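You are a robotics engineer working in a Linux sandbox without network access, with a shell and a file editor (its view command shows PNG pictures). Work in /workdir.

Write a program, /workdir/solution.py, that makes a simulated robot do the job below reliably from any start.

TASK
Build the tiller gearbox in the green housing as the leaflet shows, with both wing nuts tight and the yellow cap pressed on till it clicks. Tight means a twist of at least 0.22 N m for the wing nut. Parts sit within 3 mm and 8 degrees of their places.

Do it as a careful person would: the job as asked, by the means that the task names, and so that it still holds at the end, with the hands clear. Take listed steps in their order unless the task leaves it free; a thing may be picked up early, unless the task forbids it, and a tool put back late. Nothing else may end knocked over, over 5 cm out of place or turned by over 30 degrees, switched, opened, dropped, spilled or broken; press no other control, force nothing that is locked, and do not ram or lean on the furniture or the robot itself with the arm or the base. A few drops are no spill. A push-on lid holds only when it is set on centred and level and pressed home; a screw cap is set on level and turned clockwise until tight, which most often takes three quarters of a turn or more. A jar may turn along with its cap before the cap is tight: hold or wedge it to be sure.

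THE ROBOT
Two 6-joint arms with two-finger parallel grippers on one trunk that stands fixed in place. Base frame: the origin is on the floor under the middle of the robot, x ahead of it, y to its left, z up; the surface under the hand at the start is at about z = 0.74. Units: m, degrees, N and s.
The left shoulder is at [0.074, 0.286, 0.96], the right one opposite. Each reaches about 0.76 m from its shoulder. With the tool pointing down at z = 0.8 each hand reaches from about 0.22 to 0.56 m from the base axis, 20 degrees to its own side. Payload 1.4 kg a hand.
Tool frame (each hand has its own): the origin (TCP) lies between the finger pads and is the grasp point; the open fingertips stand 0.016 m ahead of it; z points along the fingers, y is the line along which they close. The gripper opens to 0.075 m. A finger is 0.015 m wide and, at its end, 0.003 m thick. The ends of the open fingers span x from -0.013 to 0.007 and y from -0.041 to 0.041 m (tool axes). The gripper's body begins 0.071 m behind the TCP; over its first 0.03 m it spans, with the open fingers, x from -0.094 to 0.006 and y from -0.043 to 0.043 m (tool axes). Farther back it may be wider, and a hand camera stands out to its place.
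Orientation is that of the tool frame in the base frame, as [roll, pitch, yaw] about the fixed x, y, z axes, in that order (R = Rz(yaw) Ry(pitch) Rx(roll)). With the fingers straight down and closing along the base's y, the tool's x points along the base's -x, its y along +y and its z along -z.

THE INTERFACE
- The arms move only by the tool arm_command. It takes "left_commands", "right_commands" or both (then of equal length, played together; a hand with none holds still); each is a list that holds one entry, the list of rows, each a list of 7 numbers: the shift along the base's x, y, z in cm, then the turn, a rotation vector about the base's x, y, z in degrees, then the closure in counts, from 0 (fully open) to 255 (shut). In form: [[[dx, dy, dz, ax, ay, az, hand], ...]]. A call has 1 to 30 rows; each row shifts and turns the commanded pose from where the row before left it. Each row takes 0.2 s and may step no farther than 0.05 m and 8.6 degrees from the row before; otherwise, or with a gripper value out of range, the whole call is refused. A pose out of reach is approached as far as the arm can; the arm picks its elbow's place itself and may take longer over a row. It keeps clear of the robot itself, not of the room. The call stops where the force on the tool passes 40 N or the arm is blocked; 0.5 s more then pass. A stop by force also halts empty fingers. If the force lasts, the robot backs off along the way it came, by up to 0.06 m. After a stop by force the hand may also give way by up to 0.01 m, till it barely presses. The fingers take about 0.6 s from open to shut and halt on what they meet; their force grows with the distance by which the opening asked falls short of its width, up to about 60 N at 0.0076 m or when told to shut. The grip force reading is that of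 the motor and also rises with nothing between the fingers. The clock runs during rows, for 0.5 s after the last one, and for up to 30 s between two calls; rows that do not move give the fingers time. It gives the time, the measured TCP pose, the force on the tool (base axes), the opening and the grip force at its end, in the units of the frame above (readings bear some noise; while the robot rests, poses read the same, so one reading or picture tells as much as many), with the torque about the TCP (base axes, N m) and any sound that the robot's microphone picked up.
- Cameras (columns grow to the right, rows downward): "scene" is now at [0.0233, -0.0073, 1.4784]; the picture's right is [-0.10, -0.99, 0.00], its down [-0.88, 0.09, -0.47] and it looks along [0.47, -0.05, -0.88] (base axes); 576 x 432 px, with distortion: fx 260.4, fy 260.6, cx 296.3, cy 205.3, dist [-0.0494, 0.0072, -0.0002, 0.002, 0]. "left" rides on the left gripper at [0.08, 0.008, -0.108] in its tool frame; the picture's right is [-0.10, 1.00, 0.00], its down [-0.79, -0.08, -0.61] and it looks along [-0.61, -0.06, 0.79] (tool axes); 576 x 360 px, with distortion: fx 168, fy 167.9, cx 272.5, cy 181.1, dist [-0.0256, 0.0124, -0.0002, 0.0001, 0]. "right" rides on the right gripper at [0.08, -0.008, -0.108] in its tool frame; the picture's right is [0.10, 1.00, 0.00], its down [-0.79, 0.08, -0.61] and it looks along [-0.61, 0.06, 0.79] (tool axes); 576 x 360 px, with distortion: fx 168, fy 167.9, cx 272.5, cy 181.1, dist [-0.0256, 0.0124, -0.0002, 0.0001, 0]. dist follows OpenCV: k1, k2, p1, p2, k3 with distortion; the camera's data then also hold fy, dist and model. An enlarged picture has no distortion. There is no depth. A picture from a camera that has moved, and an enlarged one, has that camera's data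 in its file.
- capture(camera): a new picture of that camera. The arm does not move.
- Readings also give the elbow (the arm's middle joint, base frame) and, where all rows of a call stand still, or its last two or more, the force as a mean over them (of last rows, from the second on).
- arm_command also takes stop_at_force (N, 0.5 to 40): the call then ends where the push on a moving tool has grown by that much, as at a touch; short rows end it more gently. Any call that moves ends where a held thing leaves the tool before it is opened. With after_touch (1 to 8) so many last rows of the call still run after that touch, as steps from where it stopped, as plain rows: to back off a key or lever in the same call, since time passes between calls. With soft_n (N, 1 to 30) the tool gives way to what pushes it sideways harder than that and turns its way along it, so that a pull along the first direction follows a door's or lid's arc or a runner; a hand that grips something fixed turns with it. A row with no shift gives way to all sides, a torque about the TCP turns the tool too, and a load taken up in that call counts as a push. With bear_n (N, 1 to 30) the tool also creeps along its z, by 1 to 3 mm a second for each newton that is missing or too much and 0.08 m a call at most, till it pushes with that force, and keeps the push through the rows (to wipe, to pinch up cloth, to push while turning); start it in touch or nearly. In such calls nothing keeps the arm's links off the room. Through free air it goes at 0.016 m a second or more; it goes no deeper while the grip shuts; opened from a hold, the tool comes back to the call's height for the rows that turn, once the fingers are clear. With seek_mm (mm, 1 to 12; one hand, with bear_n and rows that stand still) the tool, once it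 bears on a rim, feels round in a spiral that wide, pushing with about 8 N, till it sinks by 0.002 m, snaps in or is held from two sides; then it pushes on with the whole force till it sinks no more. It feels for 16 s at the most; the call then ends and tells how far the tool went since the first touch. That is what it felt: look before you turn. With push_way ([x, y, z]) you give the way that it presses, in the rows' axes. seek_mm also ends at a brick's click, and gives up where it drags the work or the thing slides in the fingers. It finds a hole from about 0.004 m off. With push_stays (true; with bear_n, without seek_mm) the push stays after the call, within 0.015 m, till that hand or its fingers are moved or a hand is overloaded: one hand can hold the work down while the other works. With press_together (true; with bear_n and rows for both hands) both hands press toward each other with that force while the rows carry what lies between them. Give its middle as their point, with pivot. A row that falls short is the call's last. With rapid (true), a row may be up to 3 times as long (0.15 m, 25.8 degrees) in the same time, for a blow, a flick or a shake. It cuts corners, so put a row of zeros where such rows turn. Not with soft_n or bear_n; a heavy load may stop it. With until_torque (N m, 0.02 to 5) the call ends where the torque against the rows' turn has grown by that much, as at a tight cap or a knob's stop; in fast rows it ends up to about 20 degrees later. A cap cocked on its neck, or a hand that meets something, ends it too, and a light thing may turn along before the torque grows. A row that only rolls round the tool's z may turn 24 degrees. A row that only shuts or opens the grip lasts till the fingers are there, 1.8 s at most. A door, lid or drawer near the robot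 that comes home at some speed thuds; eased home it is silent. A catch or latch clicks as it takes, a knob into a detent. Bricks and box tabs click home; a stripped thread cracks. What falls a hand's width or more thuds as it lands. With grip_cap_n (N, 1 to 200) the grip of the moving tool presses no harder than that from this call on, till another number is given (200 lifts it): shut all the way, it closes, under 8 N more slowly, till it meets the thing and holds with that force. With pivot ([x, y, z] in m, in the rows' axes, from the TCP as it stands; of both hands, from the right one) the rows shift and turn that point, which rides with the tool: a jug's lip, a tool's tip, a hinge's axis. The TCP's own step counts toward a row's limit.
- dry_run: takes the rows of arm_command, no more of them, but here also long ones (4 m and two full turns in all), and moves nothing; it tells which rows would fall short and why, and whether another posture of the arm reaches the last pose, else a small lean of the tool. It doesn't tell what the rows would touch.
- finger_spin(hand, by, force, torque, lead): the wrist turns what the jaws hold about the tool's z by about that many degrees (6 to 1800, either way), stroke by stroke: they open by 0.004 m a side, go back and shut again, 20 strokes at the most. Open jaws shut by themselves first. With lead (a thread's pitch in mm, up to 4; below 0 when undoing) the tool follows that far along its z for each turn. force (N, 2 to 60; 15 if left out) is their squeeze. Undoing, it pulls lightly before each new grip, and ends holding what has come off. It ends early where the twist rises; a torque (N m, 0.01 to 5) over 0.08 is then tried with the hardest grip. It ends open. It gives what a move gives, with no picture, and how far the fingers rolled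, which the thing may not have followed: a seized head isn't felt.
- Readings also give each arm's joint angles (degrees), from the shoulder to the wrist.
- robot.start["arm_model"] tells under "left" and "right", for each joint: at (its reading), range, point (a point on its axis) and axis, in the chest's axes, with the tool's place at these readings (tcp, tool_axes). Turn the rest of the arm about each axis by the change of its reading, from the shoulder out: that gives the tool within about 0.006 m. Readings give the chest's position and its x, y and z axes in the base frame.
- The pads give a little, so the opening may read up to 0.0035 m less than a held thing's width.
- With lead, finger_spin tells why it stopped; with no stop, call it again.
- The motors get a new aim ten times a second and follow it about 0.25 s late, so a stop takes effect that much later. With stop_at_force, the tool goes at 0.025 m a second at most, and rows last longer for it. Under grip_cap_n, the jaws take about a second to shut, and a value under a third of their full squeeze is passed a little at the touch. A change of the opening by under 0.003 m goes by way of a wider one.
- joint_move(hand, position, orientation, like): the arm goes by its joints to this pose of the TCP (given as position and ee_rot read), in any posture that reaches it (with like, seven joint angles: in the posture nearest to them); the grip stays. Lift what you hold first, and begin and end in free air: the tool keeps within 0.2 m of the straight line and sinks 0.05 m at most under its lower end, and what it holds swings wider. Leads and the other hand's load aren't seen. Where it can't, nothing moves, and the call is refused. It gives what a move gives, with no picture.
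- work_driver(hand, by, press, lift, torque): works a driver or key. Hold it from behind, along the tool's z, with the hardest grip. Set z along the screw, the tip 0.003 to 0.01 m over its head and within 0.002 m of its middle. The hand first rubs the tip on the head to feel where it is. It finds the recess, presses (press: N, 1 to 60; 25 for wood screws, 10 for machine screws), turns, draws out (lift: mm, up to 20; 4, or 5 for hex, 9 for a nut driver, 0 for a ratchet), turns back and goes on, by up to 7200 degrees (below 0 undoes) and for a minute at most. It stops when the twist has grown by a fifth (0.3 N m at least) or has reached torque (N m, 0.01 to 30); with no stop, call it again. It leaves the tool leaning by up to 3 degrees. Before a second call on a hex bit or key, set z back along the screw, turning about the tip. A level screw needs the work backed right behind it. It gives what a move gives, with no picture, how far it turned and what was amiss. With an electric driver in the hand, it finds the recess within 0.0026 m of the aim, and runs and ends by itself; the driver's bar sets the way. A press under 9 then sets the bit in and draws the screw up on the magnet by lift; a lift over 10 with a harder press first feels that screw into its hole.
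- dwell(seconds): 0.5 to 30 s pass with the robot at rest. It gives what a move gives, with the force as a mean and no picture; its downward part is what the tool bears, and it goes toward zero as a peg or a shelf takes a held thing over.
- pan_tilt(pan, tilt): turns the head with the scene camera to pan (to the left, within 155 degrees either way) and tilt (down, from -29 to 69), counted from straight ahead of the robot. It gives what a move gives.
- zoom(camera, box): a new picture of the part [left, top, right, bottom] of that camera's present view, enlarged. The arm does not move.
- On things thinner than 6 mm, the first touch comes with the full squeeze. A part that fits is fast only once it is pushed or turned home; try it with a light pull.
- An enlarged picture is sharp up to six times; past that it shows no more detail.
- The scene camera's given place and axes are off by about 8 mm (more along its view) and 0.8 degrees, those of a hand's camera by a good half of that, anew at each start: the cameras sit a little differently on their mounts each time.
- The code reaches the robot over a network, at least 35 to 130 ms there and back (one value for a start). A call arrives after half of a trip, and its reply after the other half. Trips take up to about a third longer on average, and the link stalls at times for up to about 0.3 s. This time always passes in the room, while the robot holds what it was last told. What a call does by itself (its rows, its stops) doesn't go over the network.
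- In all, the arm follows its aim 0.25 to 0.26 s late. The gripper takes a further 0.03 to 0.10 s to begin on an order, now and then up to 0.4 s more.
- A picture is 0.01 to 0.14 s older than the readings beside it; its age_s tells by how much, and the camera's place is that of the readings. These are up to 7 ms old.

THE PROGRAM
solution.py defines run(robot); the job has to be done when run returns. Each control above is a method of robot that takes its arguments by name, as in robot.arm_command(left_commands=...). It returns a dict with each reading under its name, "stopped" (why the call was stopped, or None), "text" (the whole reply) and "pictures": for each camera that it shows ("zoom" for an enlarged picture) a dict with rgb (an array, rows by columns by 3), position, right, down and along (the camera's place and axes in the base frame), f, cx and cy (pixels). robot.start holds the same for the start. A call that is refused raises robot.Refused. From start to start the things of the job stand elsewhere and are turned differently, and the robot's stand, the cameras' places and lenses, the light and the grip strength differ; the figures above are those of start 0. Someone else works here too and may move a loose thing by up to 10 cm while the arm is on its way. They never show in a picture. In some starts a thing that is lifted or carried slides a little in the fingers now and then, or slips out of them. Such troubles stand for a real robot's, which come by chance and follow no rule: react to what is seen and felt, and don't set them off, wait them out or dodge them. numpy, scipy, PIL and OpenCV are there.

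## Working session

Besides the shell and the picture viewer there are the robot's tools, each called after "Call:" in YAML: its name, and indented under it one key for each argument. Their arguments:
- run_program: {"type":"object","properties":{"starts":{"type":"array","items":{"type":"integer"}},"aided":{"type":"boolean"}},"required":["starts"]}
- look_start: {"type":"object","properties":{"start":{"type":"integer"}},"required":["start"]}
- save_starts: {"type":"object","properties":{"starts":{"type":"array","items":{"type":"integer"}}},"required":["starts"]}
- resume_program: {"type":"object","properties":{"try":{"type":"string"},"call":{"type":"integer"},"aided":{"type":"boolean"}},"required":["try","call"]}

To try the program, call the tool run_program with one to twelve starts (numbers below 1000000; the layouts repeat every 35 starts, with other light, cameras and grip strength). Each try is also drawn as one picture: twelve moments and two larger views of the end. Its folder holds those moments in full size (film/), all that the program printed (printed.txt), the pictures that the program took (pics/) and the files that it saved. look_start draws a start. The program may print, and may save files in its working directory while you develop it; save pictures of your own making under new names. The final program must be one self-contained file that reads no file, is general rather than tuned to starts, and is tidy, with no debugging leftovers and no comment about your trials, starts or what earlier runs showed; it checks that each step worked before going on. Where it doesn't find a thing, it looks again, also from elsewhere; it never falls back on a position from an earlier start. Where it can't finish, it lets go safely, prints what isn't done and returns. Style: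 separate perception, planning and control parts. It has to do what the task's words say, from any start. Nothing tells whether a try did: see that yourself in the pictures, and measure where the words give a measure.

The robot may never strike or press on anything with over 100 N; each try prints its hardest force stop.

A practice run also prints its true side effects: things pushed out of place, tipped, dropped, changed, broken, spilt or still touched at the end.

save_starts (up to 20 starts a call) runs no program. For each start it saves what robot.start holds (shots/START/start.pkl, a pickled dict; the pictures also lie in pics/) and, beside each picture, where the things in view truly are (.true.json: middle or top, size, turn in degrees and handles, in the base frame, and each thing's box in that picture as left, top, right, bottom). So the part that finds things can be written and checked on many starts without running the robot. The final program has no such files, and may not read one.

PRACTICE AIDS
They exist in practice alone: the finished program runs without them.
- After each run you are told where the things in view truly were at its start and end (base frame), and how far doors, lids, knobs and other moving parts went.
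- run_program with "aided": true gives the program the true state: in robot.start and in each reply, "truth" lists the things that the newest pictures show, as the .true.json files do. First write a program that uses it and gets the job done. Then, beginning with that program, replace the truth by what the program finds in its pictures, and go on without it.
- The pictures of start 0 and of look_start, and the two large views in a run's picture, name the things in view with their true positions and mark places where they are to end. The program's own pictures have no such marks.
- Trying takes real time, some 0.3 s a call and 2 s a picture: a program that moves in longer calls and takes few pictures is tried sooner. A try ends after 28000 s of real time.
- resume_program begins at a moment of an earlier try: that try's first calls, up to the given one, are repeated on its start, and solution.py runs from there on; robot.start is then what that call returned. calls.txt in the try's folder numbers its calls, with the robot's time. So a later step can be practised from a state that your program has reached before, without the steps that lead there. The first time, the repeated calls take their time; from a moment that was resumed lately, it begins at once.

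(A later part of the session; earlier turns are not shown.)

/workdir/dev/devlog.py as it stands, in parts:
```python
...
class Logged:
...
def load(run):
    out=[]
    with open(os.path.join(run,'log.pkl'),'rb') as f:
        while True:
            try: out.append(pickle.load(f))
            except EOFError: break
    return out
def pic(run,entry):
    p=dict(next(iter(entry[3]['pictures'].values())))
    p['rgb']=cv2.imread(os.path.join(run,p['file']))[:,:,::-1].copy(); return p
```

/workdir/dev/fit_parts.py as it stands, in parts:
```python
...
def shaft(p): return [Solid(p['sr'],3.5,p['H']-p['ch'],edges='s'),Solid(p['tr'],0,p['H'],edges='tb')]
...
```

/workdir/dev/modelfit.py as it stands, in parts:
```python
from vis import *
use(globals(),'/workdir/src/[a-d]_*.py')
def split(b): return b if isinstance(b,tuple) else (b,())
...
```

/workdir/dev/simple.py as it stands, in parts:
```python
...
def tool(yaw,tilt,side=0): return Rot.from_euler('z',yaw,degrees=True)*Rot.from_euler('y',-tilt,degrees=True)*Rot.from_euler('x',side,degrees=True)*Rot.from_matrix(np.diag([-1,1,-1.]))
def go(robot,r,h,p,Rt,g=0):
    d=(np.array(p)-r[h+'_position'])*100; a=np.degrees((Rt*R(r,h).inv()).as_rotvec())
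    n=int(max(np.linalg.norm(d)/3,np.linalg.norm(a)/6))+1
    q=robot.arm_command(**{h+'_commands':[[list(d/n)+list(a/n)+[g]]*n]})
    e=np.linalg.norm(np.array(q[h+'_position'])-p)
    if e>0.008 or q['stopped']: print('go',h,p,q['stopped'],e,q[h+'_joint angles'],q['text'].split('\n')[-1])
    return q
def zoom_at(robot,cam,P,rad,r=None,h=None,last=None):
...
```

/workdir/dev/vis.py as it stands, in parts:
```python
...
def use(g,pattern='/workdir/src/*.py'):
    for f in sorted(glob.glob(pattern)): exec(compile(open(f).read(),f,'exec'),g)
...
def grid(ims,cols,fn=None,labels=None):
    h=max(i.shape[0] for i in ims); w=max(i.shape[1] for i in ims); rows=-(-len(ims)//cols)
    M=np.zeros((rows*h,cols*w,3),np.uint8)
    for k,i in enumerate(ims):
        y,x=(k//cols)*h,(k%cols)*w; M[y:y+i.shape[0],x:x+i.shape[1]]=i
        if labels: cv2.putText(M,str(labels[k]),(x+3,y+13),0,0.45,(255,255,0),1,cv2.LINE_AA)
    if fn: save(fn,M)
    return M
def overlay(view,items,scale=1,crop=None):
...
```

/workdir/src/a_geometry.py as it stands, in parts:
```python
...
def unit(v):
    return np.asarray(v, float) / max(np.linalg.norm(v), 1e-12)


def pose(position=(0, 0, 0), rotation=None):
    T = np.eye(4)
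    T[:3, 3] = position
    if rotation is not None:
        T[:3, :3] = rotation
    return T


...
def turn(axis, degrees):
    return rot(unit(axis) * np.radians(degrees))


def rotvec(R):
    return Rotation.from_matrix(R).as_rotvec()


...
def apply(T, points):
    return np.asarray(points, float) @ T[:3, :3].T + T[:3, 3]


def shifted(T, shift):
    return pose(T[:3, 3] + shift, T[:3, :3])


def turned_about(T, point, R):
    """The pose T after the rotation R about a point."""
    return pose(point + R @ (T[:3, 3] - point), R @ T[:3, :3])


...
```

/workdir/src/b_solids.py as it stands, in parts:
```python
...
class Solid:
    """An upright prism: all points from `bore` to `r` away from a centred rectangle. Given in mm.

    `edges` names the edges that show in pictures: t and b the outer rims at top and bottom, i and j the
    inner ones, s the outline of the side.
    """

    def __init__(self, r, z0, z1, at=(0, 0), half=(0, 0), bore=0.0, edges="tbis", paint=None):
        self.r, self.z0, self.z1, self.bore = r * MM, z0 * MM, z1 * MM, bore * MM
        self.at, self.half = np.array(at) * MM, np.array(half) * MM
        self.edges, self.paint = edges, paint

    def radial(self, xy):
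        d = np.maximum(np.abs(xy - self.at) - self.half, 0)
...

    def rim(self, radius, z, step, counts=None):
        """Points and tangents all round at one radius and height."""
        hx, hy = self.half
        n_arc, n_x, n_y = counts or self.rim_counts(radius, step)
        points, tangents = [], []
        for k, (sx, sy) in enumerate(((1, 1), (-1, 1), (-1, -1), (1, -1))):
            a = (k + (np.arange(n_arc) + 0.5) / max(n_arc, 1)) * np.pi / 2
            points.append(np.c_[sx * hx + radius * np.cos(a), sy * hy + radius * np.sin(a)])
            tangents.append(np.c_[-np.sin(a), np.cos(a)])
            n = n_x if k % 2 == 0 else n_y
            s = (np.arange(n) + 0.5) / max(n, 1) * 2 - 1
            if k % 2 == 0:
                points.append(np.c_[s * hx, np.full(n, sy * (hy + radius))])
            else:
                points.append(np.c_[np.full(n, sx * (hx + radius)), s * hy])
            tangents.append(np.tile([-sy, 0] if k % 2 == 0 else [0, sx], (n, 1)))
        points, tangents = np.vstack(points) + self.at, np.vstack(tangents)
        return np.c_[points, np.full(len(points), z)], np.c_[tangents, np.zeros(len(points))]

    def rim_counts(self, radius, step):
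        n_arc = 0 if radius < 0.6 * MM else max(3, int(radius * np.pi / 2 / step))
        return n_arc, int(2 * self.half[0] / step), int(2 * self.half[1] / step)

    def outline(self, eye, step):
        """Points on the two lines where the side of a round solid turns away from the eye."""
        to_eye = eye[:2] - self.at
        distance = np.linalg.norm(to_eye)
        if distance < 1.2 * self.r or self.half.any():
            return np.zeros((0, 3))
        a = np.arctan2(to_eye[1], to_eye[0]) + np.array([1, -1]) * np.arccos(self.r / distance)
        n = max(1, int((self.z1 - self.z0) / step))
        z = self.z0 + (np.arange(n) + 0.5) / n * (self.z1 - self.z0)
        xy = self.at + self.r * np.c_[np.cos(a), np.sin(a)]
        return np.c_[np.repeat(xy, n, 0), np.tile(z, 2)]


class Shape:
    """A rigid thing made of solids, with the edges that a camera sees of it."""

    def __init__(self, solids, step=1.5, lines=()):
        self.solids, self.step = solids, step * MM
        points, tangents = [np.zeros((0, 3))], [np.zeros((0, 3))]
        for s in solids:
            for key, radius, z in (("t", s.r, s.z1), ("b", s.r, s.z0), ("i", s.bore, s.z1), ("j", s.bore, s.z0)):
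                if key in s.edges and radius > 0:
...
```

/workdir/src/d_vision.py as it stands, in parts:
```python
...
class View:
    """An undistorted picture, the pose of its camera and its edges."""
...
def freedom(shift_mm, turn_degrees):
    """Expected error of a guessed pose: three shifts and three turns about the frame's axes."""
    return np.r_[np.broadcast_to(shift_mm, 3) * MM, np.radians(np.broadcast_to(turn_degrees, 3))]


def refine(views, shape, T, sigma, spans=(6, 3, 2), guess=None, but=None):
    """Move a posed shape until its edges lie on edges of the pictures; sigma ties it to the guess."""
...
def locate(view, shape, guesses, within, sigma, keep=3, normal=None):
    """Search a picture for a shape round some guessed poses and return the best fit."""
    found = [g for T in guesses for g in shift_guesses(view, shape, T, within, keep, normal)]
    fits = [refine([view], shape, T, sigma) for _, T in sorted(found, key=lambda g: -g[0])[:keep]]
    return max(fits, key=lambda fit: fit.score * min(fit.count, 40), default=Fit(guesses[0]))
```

View /workdir/view/a.png

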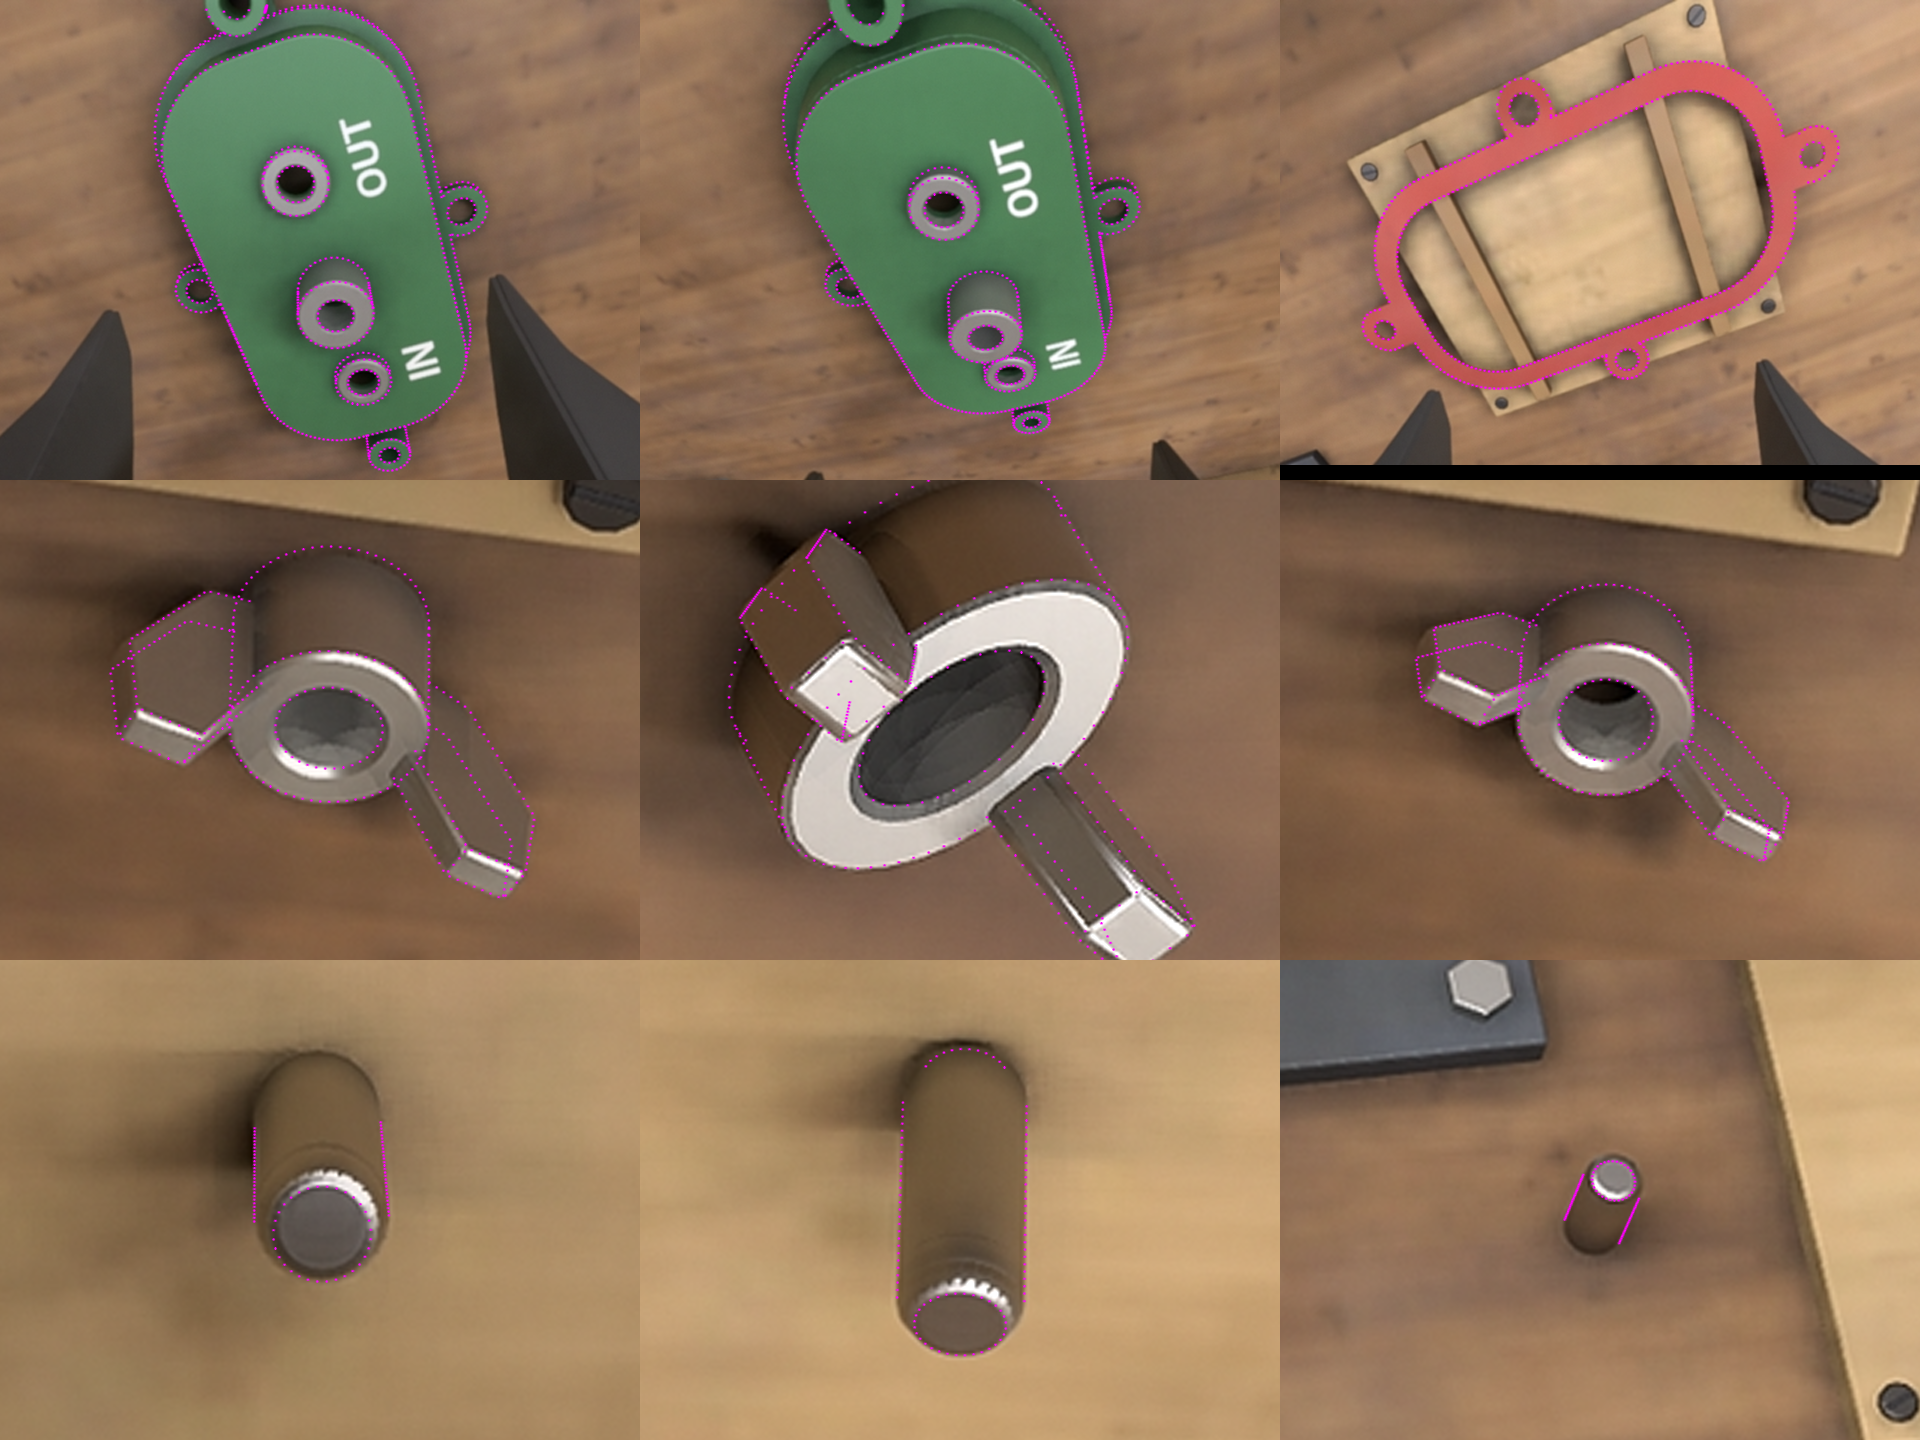

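```bash
cd /workdir && rm -f view/*.png; python3 - <<'E'
s=open('src/b_solids.py').read()
a=s.index('class Shape:')
s=s[:a]+'''def plate_edges(outline, frame, thickness, across=()):
    """Edges of a flat plate in mm, each as start, end and the normals of the two faces that meet there.

    The outline runs anticlockwise in the frame's xy plane; `across` lists corners whose cross edge shows.
    """
    corners = np.c_[outline, np.zeros(len(outline))]
    sides = np.diff(corners, axis=0)
    normals = np.cross(sides, UP) / np.linalg.norm(sides, axis=1, keepdims=True)
    edges = []
    for a, b, normal in zip(corners, corners[1:], normals):
        edges += [(a, b, normal, -UP), (a + UP * thickness, b + UP * thickness, normal, UP)]
    edges += [(corners[k], corners[k] + UP * thickness, normals[k - 1], normals[k]) for k in across]
    return [(apply(frame, a), apply(frame, b), frame[:3, :3] @ m, frame[:3, :3] @ n) for a, b, m, n in edges]


class Shape:
    """A rigid thing made of solids, with the edges that a camera sees of it."""

    def __init__(self, solids, step=1.5, lines=()):
        self.solids, self.step = solids, step * MM
        rows = [np.zeros((0, 13))]
        for s in solids:
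            for key in set(s.edges) - {"s"}:
                at_top = key in "tTi"
                p, t = s.rim(s.bore if key in "ij" else s.r, s.z1 if at_top else s.z0, self.step)
                face = np.tile(UP if at_top else -UP, (len(p), 1))
                free = np.ones(len(p), bool)
                for other in solids:
                    if other is not s:
                        free &= other.distance(p - face * 0.3 * MM) > -0.1 * MM
                side = np.cross(t, UP) * (-1 if key in "ij" else 1)
                rows.append(np.c_[p, t, side, face, np.full(len(p), key.isupper())][free])
        for a, b, first, second in lines:
            n = max(1, int(np.linalg.norm(b - a) / step))
            p = (a + (np.arange(n)[:, None] + 0.5) / n * (b - a)) * MM
            rows.append(np.c_[p, np.tile(np.r_[unit(b - a), first, second, 0], (n, 1))])
        rows = np.vstack(rows)
        self.points, self.tangents, self.faces = rows[:, :3], rows[:, 3:6], rows[:, 6:12].reshape(-1, 2, 3)
        self.outline_only = rows[:, 12] > 0
        self.bottom, self.top = min(s.z0 for s in solids), max(s.z1 for s in solids)
        self.middle = np.array([0, 0, (self.bottom + self.top) / 2])
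        self.radius = max(np.linalg.norm(np.abs(s.at) + s.half) + s.r for s in solids)
        self.reach = np.hypot(self.radius, (self.top - self.bottom) / 2)

    def distance(self, points):
        return np.min([s.distance(points) for s in self.solids], axis=0)

    def hides(self, points, eye, skin=0.15 * MM):
        hidden = np.zeros(len(points), bool)
        for s in self.solids:
            hidden[~hidden] = s.hides(points[~hidden], eye, skin)
        return hidden

    def edges(self, eye):
        """Points and tangents of the edges seen from an eye, all in the shape's own frame."""
        facing = (np.einsum("nij,nj->ni", self.faces, eye - self.points) > 0).sum(1)
        shown = (facing == 1) | ((facing == 2) & ~self.outline_only)
        sides = np.vstack([np.zeros((0, 3))] + [s.outline(eye, self.step) for s in self.solids if "s" in s.edges])
        points = np.vstack([self.points[shown], sides])
        tangents = np.vstack([self.tangents[shown], np.tile(UP, (len(sides), 1))])
        seen = ~self.hides(points, eye)
        return points[seen], tangents[seen]

    def skin(self, step=4 * MM):
        """Points spread over the outer surface."""
        return np.vstack([s.rim(s.r, z, step)[0] for s in self.solids
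                          for z in np.linspace(s.z0, s.z1, 2 + int((s.z1 - s.z0) / step))])
'''
s=s.replace("""    inner ones, s the outline of the side.
""","""    inner ones, s the outline of the side; T and B are rims that show only as part of the outline.
""")
s=s.replace("def rim(self, radius, z, step, counts=None):","def rim(self, radius, z, step):").replace("        n_arc, n_x, n_y = counts or self.rim_counts(radius, step)\n","        n_arc = 0 if radius < 0.6 * MM else max(3, int(radius * np.pi / 2 / step))\n        n_x, n_y = int(2 * hx / step), int(2 * hy / step)\n")
a=s.index("    def rim_counts"); b=s.index("    def outline(")
s=s[:a]+s[b:]
s=s.replace(', edges="tbis", paint=None):',', edges="tbis"):').replace("self.edges, self.paint = edges, paint","self.edges = edges")
s=s.replace("for key in set(s.edges) - {\"s\"}:","for key in s.edges.replace(\"s\", \"\" ):").replace('"s", "" )','"s", "")')
s=s.replace('''        self.edges = edges
''','''        self.edges = edges if bore else edges.replace("i", "")
''')
import shutil; shutil.copy('src/b_solids.py','dev/old_b_solids.py')
open('src/b_solids.py','w').write(s)
m=open('dev/modelfit.py').read().replace("use(globals(),'/workdir/src/[a-d]_*.py')","use(globals(),'/workdir/src/a_*.py');use(globals(),'/workdir/dev/old_b_solids.py');use(globals(),'/workdir/src/d_*.py')")
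open('dev/modelfit.py','w').write(m)
E
cat > src/c_parts.py <<'E'


# The housing's frame lies on the table under its middle, with x from the input shaft to the output shaft.
PLATE_Z, BOSS_Z, RIM_Z, STUD_Z = 8.0, 28.0, 44.3, 78.1
SHAFT_X = (-50.05, -8.05, 37.95)
STUD_X, DOWEL_Y = 96.0, 55.0
RIM_HALF, RIM_R, RIM_BORE = (47.8, 9.8), 39.1, 30.2
GASKET_THICKNESS = 1.5
BOARD_Z = 9.0


def lugs(z0, z1, stud_bore, dowel_bore, edges):
    solids = []
    for s in (1, -1):
        solids += [Solid(9.8, z0, z1, (s * STUD_X, 0), bore=stud_bore, edges=edges),
                   Solid(9.8, z0, z1, (0, s * DOWEL_Y), bore=dowel_bore, edges=edges),
                   Solid(0.2, z0, z1, (s * 88, 0), (3, 9.6), edges=""),
                   Solid(0.2, z0, z1, (0, s * 47.5), (9.6, 1.8), edges="")]
    return solids


def housing_shape():
    solids = [Solid(RIM_R, 34.4, RIM_Z, half=RIM_HALF, bore=RIM_BORE, edges="tbij"),
              Solid(RIM_R - 3, PLATE_Z, 34.4, half=RIM_HALF, bore=RIM_BORE, edges=""),
              Solid(0.5, 0, PLATE_Z, half=(121.2, 69.0), edges="t")]
    solids += [Solid(13.3, 13, BOSS_Z, (x, 0), bore=9.45, edges="ti") for x in SHAFT_X]
    for s in (1, -1):
        solids += [Solid(3.95, RIM_Z, STUD_Z - 1.5, (s * STUD_X, 0), edges="s"),
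                   Solid(2.9, RIM_Z, STUD_Z, (s * STUD_X, 0), edges="t"),
                   Solid(8.9, PLATE_Z, 34.4, (s * STUD_X, 0), edges=""),
                   Solid(8.9, PLATE_Z, 34.4, (0, s * DOWEL_Y), edges="")]
    return Shape(solids + lugs(34.4, RIM_Z, 0, 5.25, "tbi"), 2.5)


def gasket_shape():
    band = Solid(RIM_R, 0, GASKET_THICKNESS, half=RIM_HALF, bore=RIM_BORE, edges="ti")
    return Shape([band] + lugs(0, GASKET_THICKNESS, 4.5, 5.4, "ti"), 2.0)


def cover_shape():
    solids = [Solid(RIM_R, 0, 5.4, half=RIM_HALF, edges="tb"),
              Solid(34.4, 5.4, 23.1, half=(47.4, 9.35), edges="t"),
              Solid(13.8, 23.1, 43, (SHAFT_X[1], 0), bore=6.55)]
    solids += [Solid(11.4, 23.1, 28.2, (x, 0), bore=6.45, edges="tbi") for x in SHAFT_X[::2]]
    for s in (1, -1):
        solids += [Solid(9.35, 0, 23.2, (s * STUD_X, 0), bore=4.5),
                   Solid(9.8, 0, 5.4, (0, s * DOWEL_Y), bore=5.4, edges="tbi")]
    return Shape(solids, 2.0)


def teeth(count, z0, z1):
    """The edges of a gear's teeth; the first tooth points along x."""
    root, tip = count - 2.8, count + 1.6
    outline = [(turn(UP, 360 * k / count) @ [x, y, 0])[:2] for k in range(count)
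               for x, y in ((root, -1.8), (tip, -0.45), (tip, 0.45), (root, 1.8))]
    return plate_edges(outline + outline[:1], pose((0, 0, z0)), z1 - z0, range(1, 4 * count, 4))


def gear_shape(height, wheels, hub=()):
    """A shaft with wheels given as teeth, bottom and top; only the first wheel's teeth are drawn."""
    solids = [Solid(5.95, 3.5, height - 3.5, edges="sT"), Solid(3.9, 0, height, edges="tb"),
              Solid(5.95, wheels[-1][2], wheels[-1][2] + 1, edges="b")]
    solids += [Solid(count + 0.6, z0, z1, edges="") for count, z0, z1 in wheels]
    return Shape(solids + list(hub), 1.5, teeth(*wheels[0]))


def nut_shape():
    wing = [(8, 3.2), (12.1, 4.3), (18.6, 12.7), (17.5, 19), (12, 19), (6.8, 10.9)]
    lines = []
    for angle in (0, 180):
        lines += plate_edges(wing, pose(rotation=turn(UP, angle)) @ pose((0, 1.75, 0), turn([1, 0, 0], 90)), 3.5, (3, 4))
    wings = [Solid(0.1, z0, z1, (s * x, 0), (half, 1.6), edges="") for s in (1, -1)
             for x, half, z0, z1 in ((10, 2.5, 5, 13), (14.8, 2.6, 11.5, 18.9))]
    return Shape([Solid(8, 0, 10.9, bore=4.3)] + wings, 0.8, lines)


HOUSING = housing_shape()
SHAPES = {
    "bush": Shape([Solid(12.8, 14.5, 21.5, bore=7.5, edges="tbis"), Solid(8.85, 1.2, 14.5, bore=6.3, edges="bs"),
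                   Solid(8.0, 0, 1.2, bore=6.3, edges="j")], 1.0),
    "pinion": gear_shape(81, [(12, 20, 30.2)]),
    "double gear": gear_shape(65, [(30, 20, 30), (14, 30, 44)]),
    "output gear": gear_shape(89, [(32, 34, 44)], [Solid(10, 20, 34, edges="bs")]),
    "dowel": Shape([Solid(5, 2, 22, edges="sTB"), Solid(3.6, 0, 24, edges="tb")], 0.7),
    "gasket": gasket_shape(),
    "cover": cover_shape(),
    "nut": nut_shape(),
    "cap": Shape([Solid(17, 0, 11, edges="tbs")], 1.0),
}
E
cat > src/f_kinematics.py <<'E'


# ======================================================================================
# Planning: the arm's joints
# ======================================================================================

class Kinematics:
    """Forward and inverse kinematics of one arm, from the model that the robot gives."""

    JOINTS = [0, 1, 3, 4, 5, 6]

    def __init__(self, model, chest):
        self.at = np.radians(model["at"])[self.JOINTS]
        self.range = np.radians(model["range"])[self.JOINTS]
        self.points = np.array(model["point"])[self.JOINTS] + chest
        self.axes = np.array([unit(model["axis"][k]) for k in self.JOINTS])
        u, _, vt = np.linalg.svd(np.array(model["tool_axes"]).T)
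        self.tool = pose(np.array(model["tcp"]) + chest, u @ vt)
        self.base = self.points[0]

    def forward(self, q):
        """The tool's pose, and a point on each joint's axis with that axis."""
        R, p = np.eye(3), np.zeros(3)
        points, axes = np.empty((6, 3)), np.empty((6, 3))
        for k in range(6):
            points[k], axes[k] = R @ self.points[k] + p, R @ self.axes[k]
            R = R @ rot(self.axes[k] * (q[k] - self.at[k]))
            p = points[k] - R @ self.points[k]
        return pose(p, R) @ self.tool, points, axes

    def jacobian(self, q):
        T, points, axes = self.forward(q)
        return T, np.vstack([np.cross(axes, T[:3, 3] - points).T, axes.T])
E
cat > dev/t2.py <<'E'
from vis import *
import pickle
use(globals())
run='runs/005_start0'; L=load(run); S=L[0][3]
def read(r,h): return pose(r[h+'_position'],Rotation.from_euler('xyz',r[h+'_ee_rot'],degrees=True).as_matrix())
K={h:Kinematics(S['arm_model'][h],np.array([0,0,.96])) for h in ('left','right')}
for h in K:
    e=[]
    for x in L[::3]:
        r=x[3]
        if h+'_position' in r:
            T=K[h].forward(np.radians(r[h+'_joint angles'])[K[h].JOINTS])[0]; e.append(np.r_[(T[:3,3]-r[h+'_position'])*1000,gap(T,read(r,h))[1]])
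    print(h,'FK err',np.abs(e).max(0))
print(L[19][3].keys())
T=pose((0.4235,-0.064,0.74),turn(UP,-90))
for n in [4]+list(range(19,48,2))+list(range(95,114,2)):
    v=View(pic(run,L[n]))
    f=locate(v,HOUSING,[turned_about(T,apply(T,HOUSING.middle),turn(UP,a)) for a in (-2.5,0,2.5)],0.03,freedom(20,8),keep=3)
    f=refine([v],HOUSING,f.T,freedom(20,8),spans=(10,6,4,3,2))
    h='right' if n<90 else 'left'; r=L[n-1][3]
    C=inv(read(r,h))@v.pose if n>5 else np.eye(4)
    print(n,round(f.score,2),np.round((f.T[:3,3]-T[:3,3])*1000,1),np.round(np.degrees(rotvec(f.T[:3,:3]@T[:3,:3].T)),2),np.round(C[:3,3]*1000,1),r.get(h+'_joint angles'),np.round(f.spread[:3]*1000,2))
E
time python3 dev/t2.py
```

```text
left FK err [0.56  0.643 0.393 0.135]
right FK err [0.553 0.532 0.515 0.151]
dict_keys(['stopped', 'text', '2.43 times; it has an f, cx and cy of its own', 'truth', 'pictures'])
4 0.83 [ 1.1 -0.4 -8.3] [ 1.07 -0.14  0.57] [0. 0. 0.] None [0.15 0.04 0.28]
19 0.8 [-2.  -7.5  0.6] [-1.52  0.42  2.35] [  79.9   -8.5 -108.3] [32.2, 51.8, 0.0, 54.3, 73.6, 89.6, 1.9] [0.03 0.04 0.09]
21 0.78 [-1.1 -7.4  0.2] [-1.61  0.46  2.19] [  80.1   -8.1 -108.1] [32.1, 53.1, 0.0, 57.0, 69.8, 89.9, 2.3] [0.03 0.04 0.08]
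23 0.8 [-0.1 -9.6  0.7] [-1.27  0.5   2.06] [  79.5   -8.6 -108.5] [29.8, 51.8, 0.0, 56.7, 72.3, 89.9, 29.2] [0.03 0.05 0.08]
25 0.74 [ -0.5 -11.4  -0.8] [-1.18  0.41  2.05] [  79.5   -8.1 -108.1] [27.3, 44.2, 0.0, 67.8, 68.2, 90.3, 67.5] [0.03 0.04 0.09]
27 0.76 [ -1.9 -12.4  -1.3] [-1.35  0.39  2.14] [  79.4   -8.  -108.4] [26.7, 37.8, 0.0, 74.6, 67.4, 90.3, 96.7] [0.04 0.05 0.12]
29 0.78 [-1.4 -6.4  1.7] [-1.62  0.08  2.38] [  79.9   -7.4 -108.3] [35.4, 50.3, 0.0, 58.0, 72.2, 90.0, -33.6] [0.04 0.06 0.11]
31 0.83 [-3.2 -6.2  1.2] [-1.62  0.22  2.45] [  80.2   -8.2 -108.5] [37.7, 43.7, 0.0, 69.2, 67.5, 89.7, -72.6] [0.04 0.05 0.12]
33 0.82 [ 1.9 -8.8  0.5] [-1.76  0.18  1.42] [  79.6   -8.3 -108.3] [33.0, 31.4, 0.0, 89.4, 39.6, 91.1, 2.3] [0.04 0.04 0.08]
35 0.82 [  3.  -10.2   0.5] [-2.04 -0.02  0.84] [  79.4   -9.3 -108.1] [33.1, 17.7, 0.0, 106.7, 20.3, 92.2, 2.7] [0.08 0.05 0.12]
37 0.82 [  1.5 -10.7   0.7] [-2.03  0.42  1.47] [  79.1   -8.3 -108.3] [34.4, 27.7, 0.0, 92.7, 38.1, 103.8, 31.8] [0.05 0.04 0.08]
39 0.78 [-1.1 -9.7  1.1] [-1.42  0.49  2.25] [  79.7   -7.9 -108.3] [32.0, 59.7, 0.0, 36.7, 87.9, 91.5, 10.0] [0.03 0.05 0.09]
41 0.83 [ 0.  -7.   0.3] [-0.96 -0.13  2.12] [  80.1   -8.  -108.4] [25.7, 54.8, 0.0, 48.4, 79.2, 70.3, -4.9] [0.04 0.04 0.11]
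43 0.8 [-0.7 -9.5  3.2] [-1.95  0.65  2.33] [  80.    -8.5 -108.1] [38.8, 55.3, 0.0, 45.0, 81.8, 109.4, 8.9] [0.03 0.05 0.09]
45 0.79 [ -0.2 -10.3   2.1] [-1.48  0.24  2.19] [  80.    -8.6 -108.3] [34.9, 54.1, 0.0, 38.9, 87.6, 97.7, 5.0] [0.03 0.05 0.11]
47 0.8 [ 0.2 -8.   1. ] [-1.29  0.31  2.16] [  79.6   -8.2 -108.3] [32.1, 52.6, 0.0, 52.9, 74.3, 89.9, 2.0] [0.03 0.04 0.09]
95 0.74 [ -2.4 -18.6   1. ] [-2.53 -1.22  0.35] [  80.4    9.3 -108. ] [44.2, 60.3, 0.0, 38.3, 65.9, 89.1, -0.3] [0.04 0.04 0.1 ]
97 0.75 [ -1.2 -19.8   4.6] [-2.71 -1.24  0.2 ] [  80.8    9.6 -108.1] [44.7, 40.7, 0.0, 73.0, 37.1, 90.0, -0.4] [0.04 0.05 0.1 ]
99 0.77 [ -3.  -18.9   1.2] [-2.64 -0.98  0.47] [  79.6    9.4 -107.3] [46.2, 54.6, 0.0, 47.8, 62.4, 104.6, 43.7] [0.04 0.05 0.08]
101 0.71 [ -1.1 -18.1   0.9] [-2.53 -0.67  0.62] [  81.4    8.7 -108.2] [44.9, 61.8, 0.0, 35.1, 71.6, 80.4, -43.8] [0.04 0.06 0.11]
103 0.36 [  3.2 -10.    2.7] [-2.83 -1.26  0.61] [  80.9    9.3 -108.1] [44.1, 70.3, 0.0, 19.8, 79.3, 83.6, -16.1] [0.06 0.15 0.15]
105 0.35 [  3.4 -10.8   2.1] [-2.61 -1.25  0.62] [  81.5    9.4 -107.5] [43.8, 72.2, 0.0, 15.2, 81.9, 85.1, -5.2] [0.05 0.13 0.15]
107 0.76 [-12.4  -8.2 -10.7] [-0.97  0.42  0.45] [  80.9    8.9 -106.8] [50.6, 54.7, 0.0, 46.5, 60.7, 112.0, 5.9] [0.04 0.05 0.1 ]
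109 0.75 [ -1.1 -17.4   1.9] [-2.47 -0.99  0.54] [  80.9    9.7 -108.4] [38.6, 54.3, 0.0, 47.6, 59.9, 68.2, -6.4] [0.04 0.06 0.11]
111 0.2 [15.  -7.5 15.2] [-0.22 -3.46  0.33] [  81.     9.1 -107.7] [41.8, 63.8, 0.0, 18.1, 80.8, 81.1, -3.0] [0.07 0.2  0.25]
113 0.74 [-12.1  -9.3  -8.2] [-1.01  0.3   0.44] [  80.4    9.4 -109.8] [44.8, 62.6, 0.0, 37.5, 68.1, 90.1, -0.3] [0.04 0.05 0.1 ]
real	0m21.477s
user	0m19.157s
sys	0m0.459s
```

```bash
cd /workdir && cat > dev/t2.py <<'E'
from vis import *
use(globals())
run='runs/005_start0'; L=load(run); S=L[0][3]
T=pose((0.4235,-0.064,0.74),turn(UP,-90)); ims=[]
for n in (101,103,105,107,111,113):
    v=View(pic(run,L[n]))
    f=locate(v,HOUSING,[shifted(turned_about(T,apply(T,HOUSING.middle),turn(UP,a)),[0,0,z]) for a in (-2.5,0,2.5) for z in (-.02,0,.02)],0.06,freedom(20,8),keep=5)
    f=refine([v],HOUSING,f.T,freedom(20,8),spans=(10,6,4,3,2))
    r=L[n-1][3]
    print(n,round(f.score,2),np.round((f.T[:3,3]-T[:3,3])*1000,1),np.round(np.degrees(rotvec(f.T[:3,:3]@T[:3,:3].T)),2),r['left_joint angles'],r['left_ft_force'],r['t'],L[n][3]['pictures']['zoom']['age_s'])
    ims.append(overlay(v,[(HOUSING,f.T)]))
grid(ims,3,'view/a.png')
E
python3 dev/t2.py
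```

```text
101 0.71 [ -1.1 -18.1   0.9] [-2.53 -0.67  0.62] [44.9, 61.8, 0.0, 35.1, 71.6, 80.4, -43.8] [-3.7, 3.8, -0.6] 96.1 0.022
103 0.72 [  3.3 -20.1   3.1] [-2.63 -1.16  0.68] [44.1, 70.3, 0.0, 19.8, 79.3, 83.6, -16.1] [-1.6, 2.0, -0.2] 98.0 0.044
105 0.75 [  3.4 -20.    2.8] [-2.42 -1.1   0.76] [43.8, 72.2, 0.0, 15.2, 81.9, 85.1, -5.2] [0.3, -0.5, 0.6] 99.2 0.024
107 0.76 [-12.4  -8.2 -10.7] [-0.97  0.42  0.45] [50.6, 54.7, 0.0, 46.5, 60.7, 112.0, 5.9] [4.2, -5.1, 1.3] 100.9 0.023
111 0.78 [ 15.  -32.9  18.3] [-4.57 -3.54  0.49] [41.8, 63.8, 0.0, 18.1, 80.8, 81.1, -3.0] [-0.3, 0.3, -0.7] 104.4 0.015
113 0.74 [-12.1  -9.3  -8.2] [-1.01  0.3   0.44] [44.8, 62.6, 0.0, 37.5, 68.1, 90.1, -0.3] [6.2, -4.5, -1.3] 105.6 0.015
```

```bash
cd /workdir
cat > solution.py <<'E'
import numpy as np, time, sys
sys.path.insert(0,'/workdir/dev')
from devlog import Logged
from simple import *
import vis
vis.use(globals())
def run(robot):
    robot=Logged(robot); out=open('out.txt','w')
    def P(*a): print(*a,file=out,flush=True)
    r=go(robot,robot.start,'left',[0.2,0.5,1.0],tool(0,0))
    r=go(robot,r,'right',[0.2,-0.5,1.0],tool(0,0))
    robot.pan_tilt(pan=0,tilt=62)
    sc=robot.capture(camera='scene')['pictures']['scene']
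    v=View(zoom_at(robot,'scene',[0.43,-0.03,0.77],0.25,last=sc)['pictures']['zoom'])
    f=locate(v,HOUSING,[pose((0.43,-0.03,0.74),turn(UP,-90))],0.15,freedom(10,2),normal=UP)
    P('housing',f.score,f.T[:3,3]); T=f.T; H=T[:3,3]*[1,1,0]+[0,0,0.77]
    h='right'; Rt=tool(30,10)
    def look(tag,r):
        v=View(zoom_at(robot,h,H,0.15,r,h)['pictures']['zoom'])
        f=locate(v,HOUSING,[turned_about(state[0],apply(T,HOUSING.middle),turn(UP,a)) for a in state[1]],state[2],freedom(20,8),keep=2)
        f=refine([v],HOUSING,f.T,freedom(20,8),spans=(10,6,3,2))
        state[:]=[f.T,[0],0.015]
        tcp=np.array(r[h+'_position'])
        P(tag,round(f.score,2),'read-target',(tcp-p0)*1000,'true-read',(apply(T@inv(f.T),tcp)-tcp)*1000,np.degrees(rotvec(T[:3,:3]@f.T[:3,:3].T)),r[h+'_ft_force'],r['stopped'])
    def step(d,n=1,g=0,**kw): return robot.arm_command(right_commands=[[list(np.array(d)/10/n)+[0,0,0,g]]*n],**kw)
    state=[T,(-4,-2,0,2,4),0.04]
    p0=H+[0,0,0.1]
    r=go(robot,r,h,p0,Rt); look('first',r); r=robot.dwell(seconds=1); look('dwell',r)
    for d in ((-40,0,0),(0,40,0),(0,-40,0),(0,0,40),(0,0,-20)):
        step(d,1); r=step(-np.array(d),1); look(f'from{d}',r); r=robot.dwell(seconds=1); look('  dwell',r)
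    rng=np.random.default_rng(1); base=p0.copy()
    for k in range(3):
        p0=base+rng.uniform(-.004,.004,3)
        for gain in (1,0.7,0.7,0.7,0.7):
            r=step((p0-r[h+'_position'])*1000*gain); P('   servo',(np.array(r[h+'_position'])-p0)*1000)
        look('servo',r)
    # press on the rim with shut fingers
    p0=apply(T,[-0.02,-0.0445,0.0443+0.016+0.02]); E=T@inv(state[0]); p0=apply(inv(E),p0)
    r=go(robot,r,h,p0,Rt,255); r=step((0,0,0),3,255); look('above',r)
    r=step((0,0,-30),15,255,stop_at_force=3); look('touch',r); P(r['text'].split('\n')[-1])
    for k in range(4): r=step((0,0,-4),2,255); look('press',r)
    r=step((0,0,40),4,255); look('up',r)
    for h,y in (('right',-0.45),('left',0.45)):
        r=go(robot,r,h,[0.3,y*0.6,0.95],tool(0,0),255)
        r=go(robot,r,h,[0.33,y,0.92],tool(0,0),255)
        for g in (0,120,220):
            r=robot.arm_command(**{h+'_commands':[[[0,0,0,0,0,0,g]]]}); P(h,r[h+'_gripper_width'])
            robot.zoom(camera=h,box=[180,140,364,255])
E
```

```text
(no output)
```

Call:
run_program:
  starts: [0,7,13]

```text
start 0: the program ran to its end; ended at 80 s after 83 calls; force stops 0; side effects: none; picture: runs/006_start0/film.png
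truly, at the start (base frame, m): flanged bush middle [0.613, -0.437, 0.751], turned -56.0 degrees; flanged bush middle [0.378, -0.419, 0.76], turned -111.0 degrees; flanged bush middle [0.444, -0.296, 0.76], turned -59.0 degrees; input pinion middle [0.557, -0.012, 0.78], turned -153.0 degrees; double gear middle [0.497, -0.174, 0.772], turned 179.0 degrees; output gear middle [0.305, -0.421, 0.793], turned 76.0 degrees; dowel pin middle [0.317, -0.194, 0.752], turned 98.0 degrees; dowel pin middle [0.339, -0.307, 0.761], turned -165.0 degrees; red housing gasket middle [0.3, 0.23, 0.758], turned -90.0 degrees; gear cover middle [0.541, 0.228, 0.761], turned -177.0 degrees; wing nut middle [0.232, -0.143, 0.749], turned 73.0 degrees; wing nut middle [0.559, -0.254, 0.749], turned -111.0 degrees; yellow blanking cap middle [0.498, -0.052, 0.751], turned -104.0 degrees
truly, at the end (base frame, m): flanged bush middle [0.613, -0.437, 0.751], turned -56.0 degrees; flanged bush middle [0.378, -0.419, 0.76], turned -111.0 degrees; flanged bush middle [0.444, -0.296, 0.76], turned -59.0 degrees; input pinion middle [0.557, -0.012, 0.78], turned -153.0 degrees; double gear middle [0.497, -0.174, 0.772], turned 179.0 degrees; output gear middle [0.305, -0.421, 0.793], turned 76.0 degrees; dowel pin middle [0.317, -0.194, 0.752], turned 98.0 degrees; dowel pin middle [0.339, -0.307, 0.761], turned -165.0 degrees; red housing gasket middle [0.3, 0.23, 0.758], turned -90.0 degrees; gear cover middle [0.541, 0.228, 0.761], turned -177.0 degrees; wing nut middle [0.232, -0.143, 0.749], turned 73.0 degrees; wing nut middle [0.559, -0.254, 0.749], turned -111.0 degrees; yellow blanking cap middle [0.498, -0.052, 0.751], turned -104.0 degrees

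start 7: the program ran to its end; ended at 87 s after 83 calls; force stops 0; side effects: none; picture: runs/006_start7/film.png
truly, at the start (base frame, m): flanged bush middle [0.292, -0.237, 0.76], turned -51.0 degrees; flanged bush middle [0.22, 0.008, 0.751], turned -19.0 degrees; flanged bush middle [0.203, -0.325, 0.751], turned 126.0 degrees; input pinion middle [0.376, -0.22, 0.789], turned 152.0 degrees; double gear middle [0.339, -0.399, 0.781], turned -168.0 degrees; output gear middle [0.569, -0.399, 0.784], turned 129.0 degrees; dowel pin middle [0.503, -0.083, 0.752], turned -67.0 degrees; dowel pin middle [0.463, -0.113, 0.752], turned -102.0 degrees; red housing gasket middle [0.25, 0.28, 0.758], turned -90.0 degrees; gear cover middle [0.466, 0.341, 0.761], turned 17.0 degrees; wing nut middle [0.515, 0.059, 0.749], turned -68.0 degrees; wing nut middle [0.196, -0.045, 0.749], turned 12.0 degrees; yellow blanking cap middle [0.531, -0.013, 0.745], turned -23.0 degrees
truly, at the end (base frame, m): flanged bush middle [0.292, -0.237, 0.76], turned -51.0 degrees; flanged bush middle [0.22, 0.008, 0.751], turned -19.0 degrees; flanged bush middle [0.203, -0.325, 0.751], turned 126.0 degrees; input pinion middle [0.376, -0.22, 0.789], turned 152.0 degrees; double gear middle [0.339, -0.399, 0.781], turned -168.0 degrees; output gear middle [0.569, -0.399, 0.784], turned 129.0 degrees; dowel pin middle [0.503, -0.083, 0.752], turned -67.0 degrees; dowel pin middle [0.463, -0.113, 0.752], turned -102.0 degrees; red housing gasket middle [0.25, 0.28, 0.758], turned -90.0 degrees; gear cover middle [0.466, 0.341, 0.761], turned 17.0 degrees; wing nut middle [0.515, 0.059, 0.749], turned -68.0 degrees; wing nut middle [0.196, -0.045, 0.749],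 turned 12.0 degrees; yellow blanking cap middle [0.531, -0.013, 0.745], turned -23.0 degrees; gear grease tin middle [0.75, -0.44, 0.787], turned -82.0 degrees

start 13: the program crashed; ended at 38 s after 35 calls; force stops 0; side effects: none; picture: runs/006_start13/film.png
truly, at the start (base frame, m): flanged bush middle [0.534, -0.188, 0.76], turned -97.0 degrees; flanged bush middle [0.336, -0.115, 0.751], turned -58.0 degrees; flanged bush middle [0.712, -0.296, 0.751], turned -76.0 degrees; input pinion middle [0.369, 0.068, 0.78], turned 37.0 degrees; double gear middle [0.649, 0.079, 0.772], turned 167.0 degrees; output gear middle [0.517, -0.277, 0.793], turned -151.0 degrees; dowel pin middle [0.645, -0.032, 0.752], turned -121.0 degrees; dowel pin middle [0.311, -0.335, 0.752], turned -169.0 degrees; red housing gasket middle [0.4, 0.38, 0.758], turned -90.0 degrees; gear cover middle [0.627, 0.317, 0.761], turned 97.0 degrees; wing nut middle [0.318, 0.03, 0.749], turned -104.0 degrees; wing nut middle [0.334, -0.032, 0.749], turned -43.0 degrees; yellow blanking cap middle [0.433, 0.156, 0.745], turned 120.0 degrees
truly, at the end (base frame, m): flanged bush middle [0.534, -0.188, 0.76], turned -97.0 degrees; flanged bush middle [0.336, -0.115, 0.751], turned -58.0 degrees; flanged bush middle [0.712, -0.296, 0.751], turned -76.0 degrees; input pinion middle [0.369, 0.068, 0.78], turned 37.0 degrees; double gear middle [0.649, 0.079, 0.772], turned 167.0 degrees; output gear middle [0.517, -0.277, 0.793], turned -151.0 degrees; dowel pin middle [0.645, -0.032, 0.752], turned -121.0 degrees; dowel pin middle [0.311, -0.335, 0.752], turned -169.0 degrees; red housing gasket middle [0.4, 0.38, 0.758], turned -90.0 degrees; gear cover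 middle [0.627, 0.317, 0.761], turned 97.0 degrees; wing nut middle [0.318, 0.03, 0.749], turned -104.0 degrees; wing nut middle [0.334, -0.032, 0.749], turned -43.0 degrees; yellow blanking cap middle [0.433, 0.156, 0.745], turned 120.0 degrees; gearbox leaflet middle [0.833, 0.147, 0.873], turned -89.0 degrees
go right [0.512 0.09  0.87 ] None 0.11224271304883911 [35.7, 69.4, 0.0, 16.1, 87.3, 90.5, 10.3] head pan, tilt: [0.1, 61.9]
Traceback (most recent call last):
  File "solution.py", line 35, in run
    r=step((p0-r[h+'_position'])*1000*gain); P('   servo',(np.array(r[h+'_position'])-p0)*1000)
  File "solution.py", line 25, in step
    def step(d,n=1,g=0,**kw): return robot.arm_command(right_commands=[[list(np.array(d)/10/n)+[0,0,0,g]]*n],**kw)
                                     ~~~~~~~~~~~~~~~~~^^^^^^^^^^^^^^^^^^^^^^^^^^^^^^^^^^^^^^^^^^^^^^^^^^^^^^^^^^^^
  File "/workdir/dev/devlog.py", line 17, in call
    t=time.time(); r=fn(**kw); s.n+=1; s._save(name,kw,r,time.time()-t); return r
                     ~~^^^^^^
Refused: row 1 steps farther than a row can; nothing moved
```

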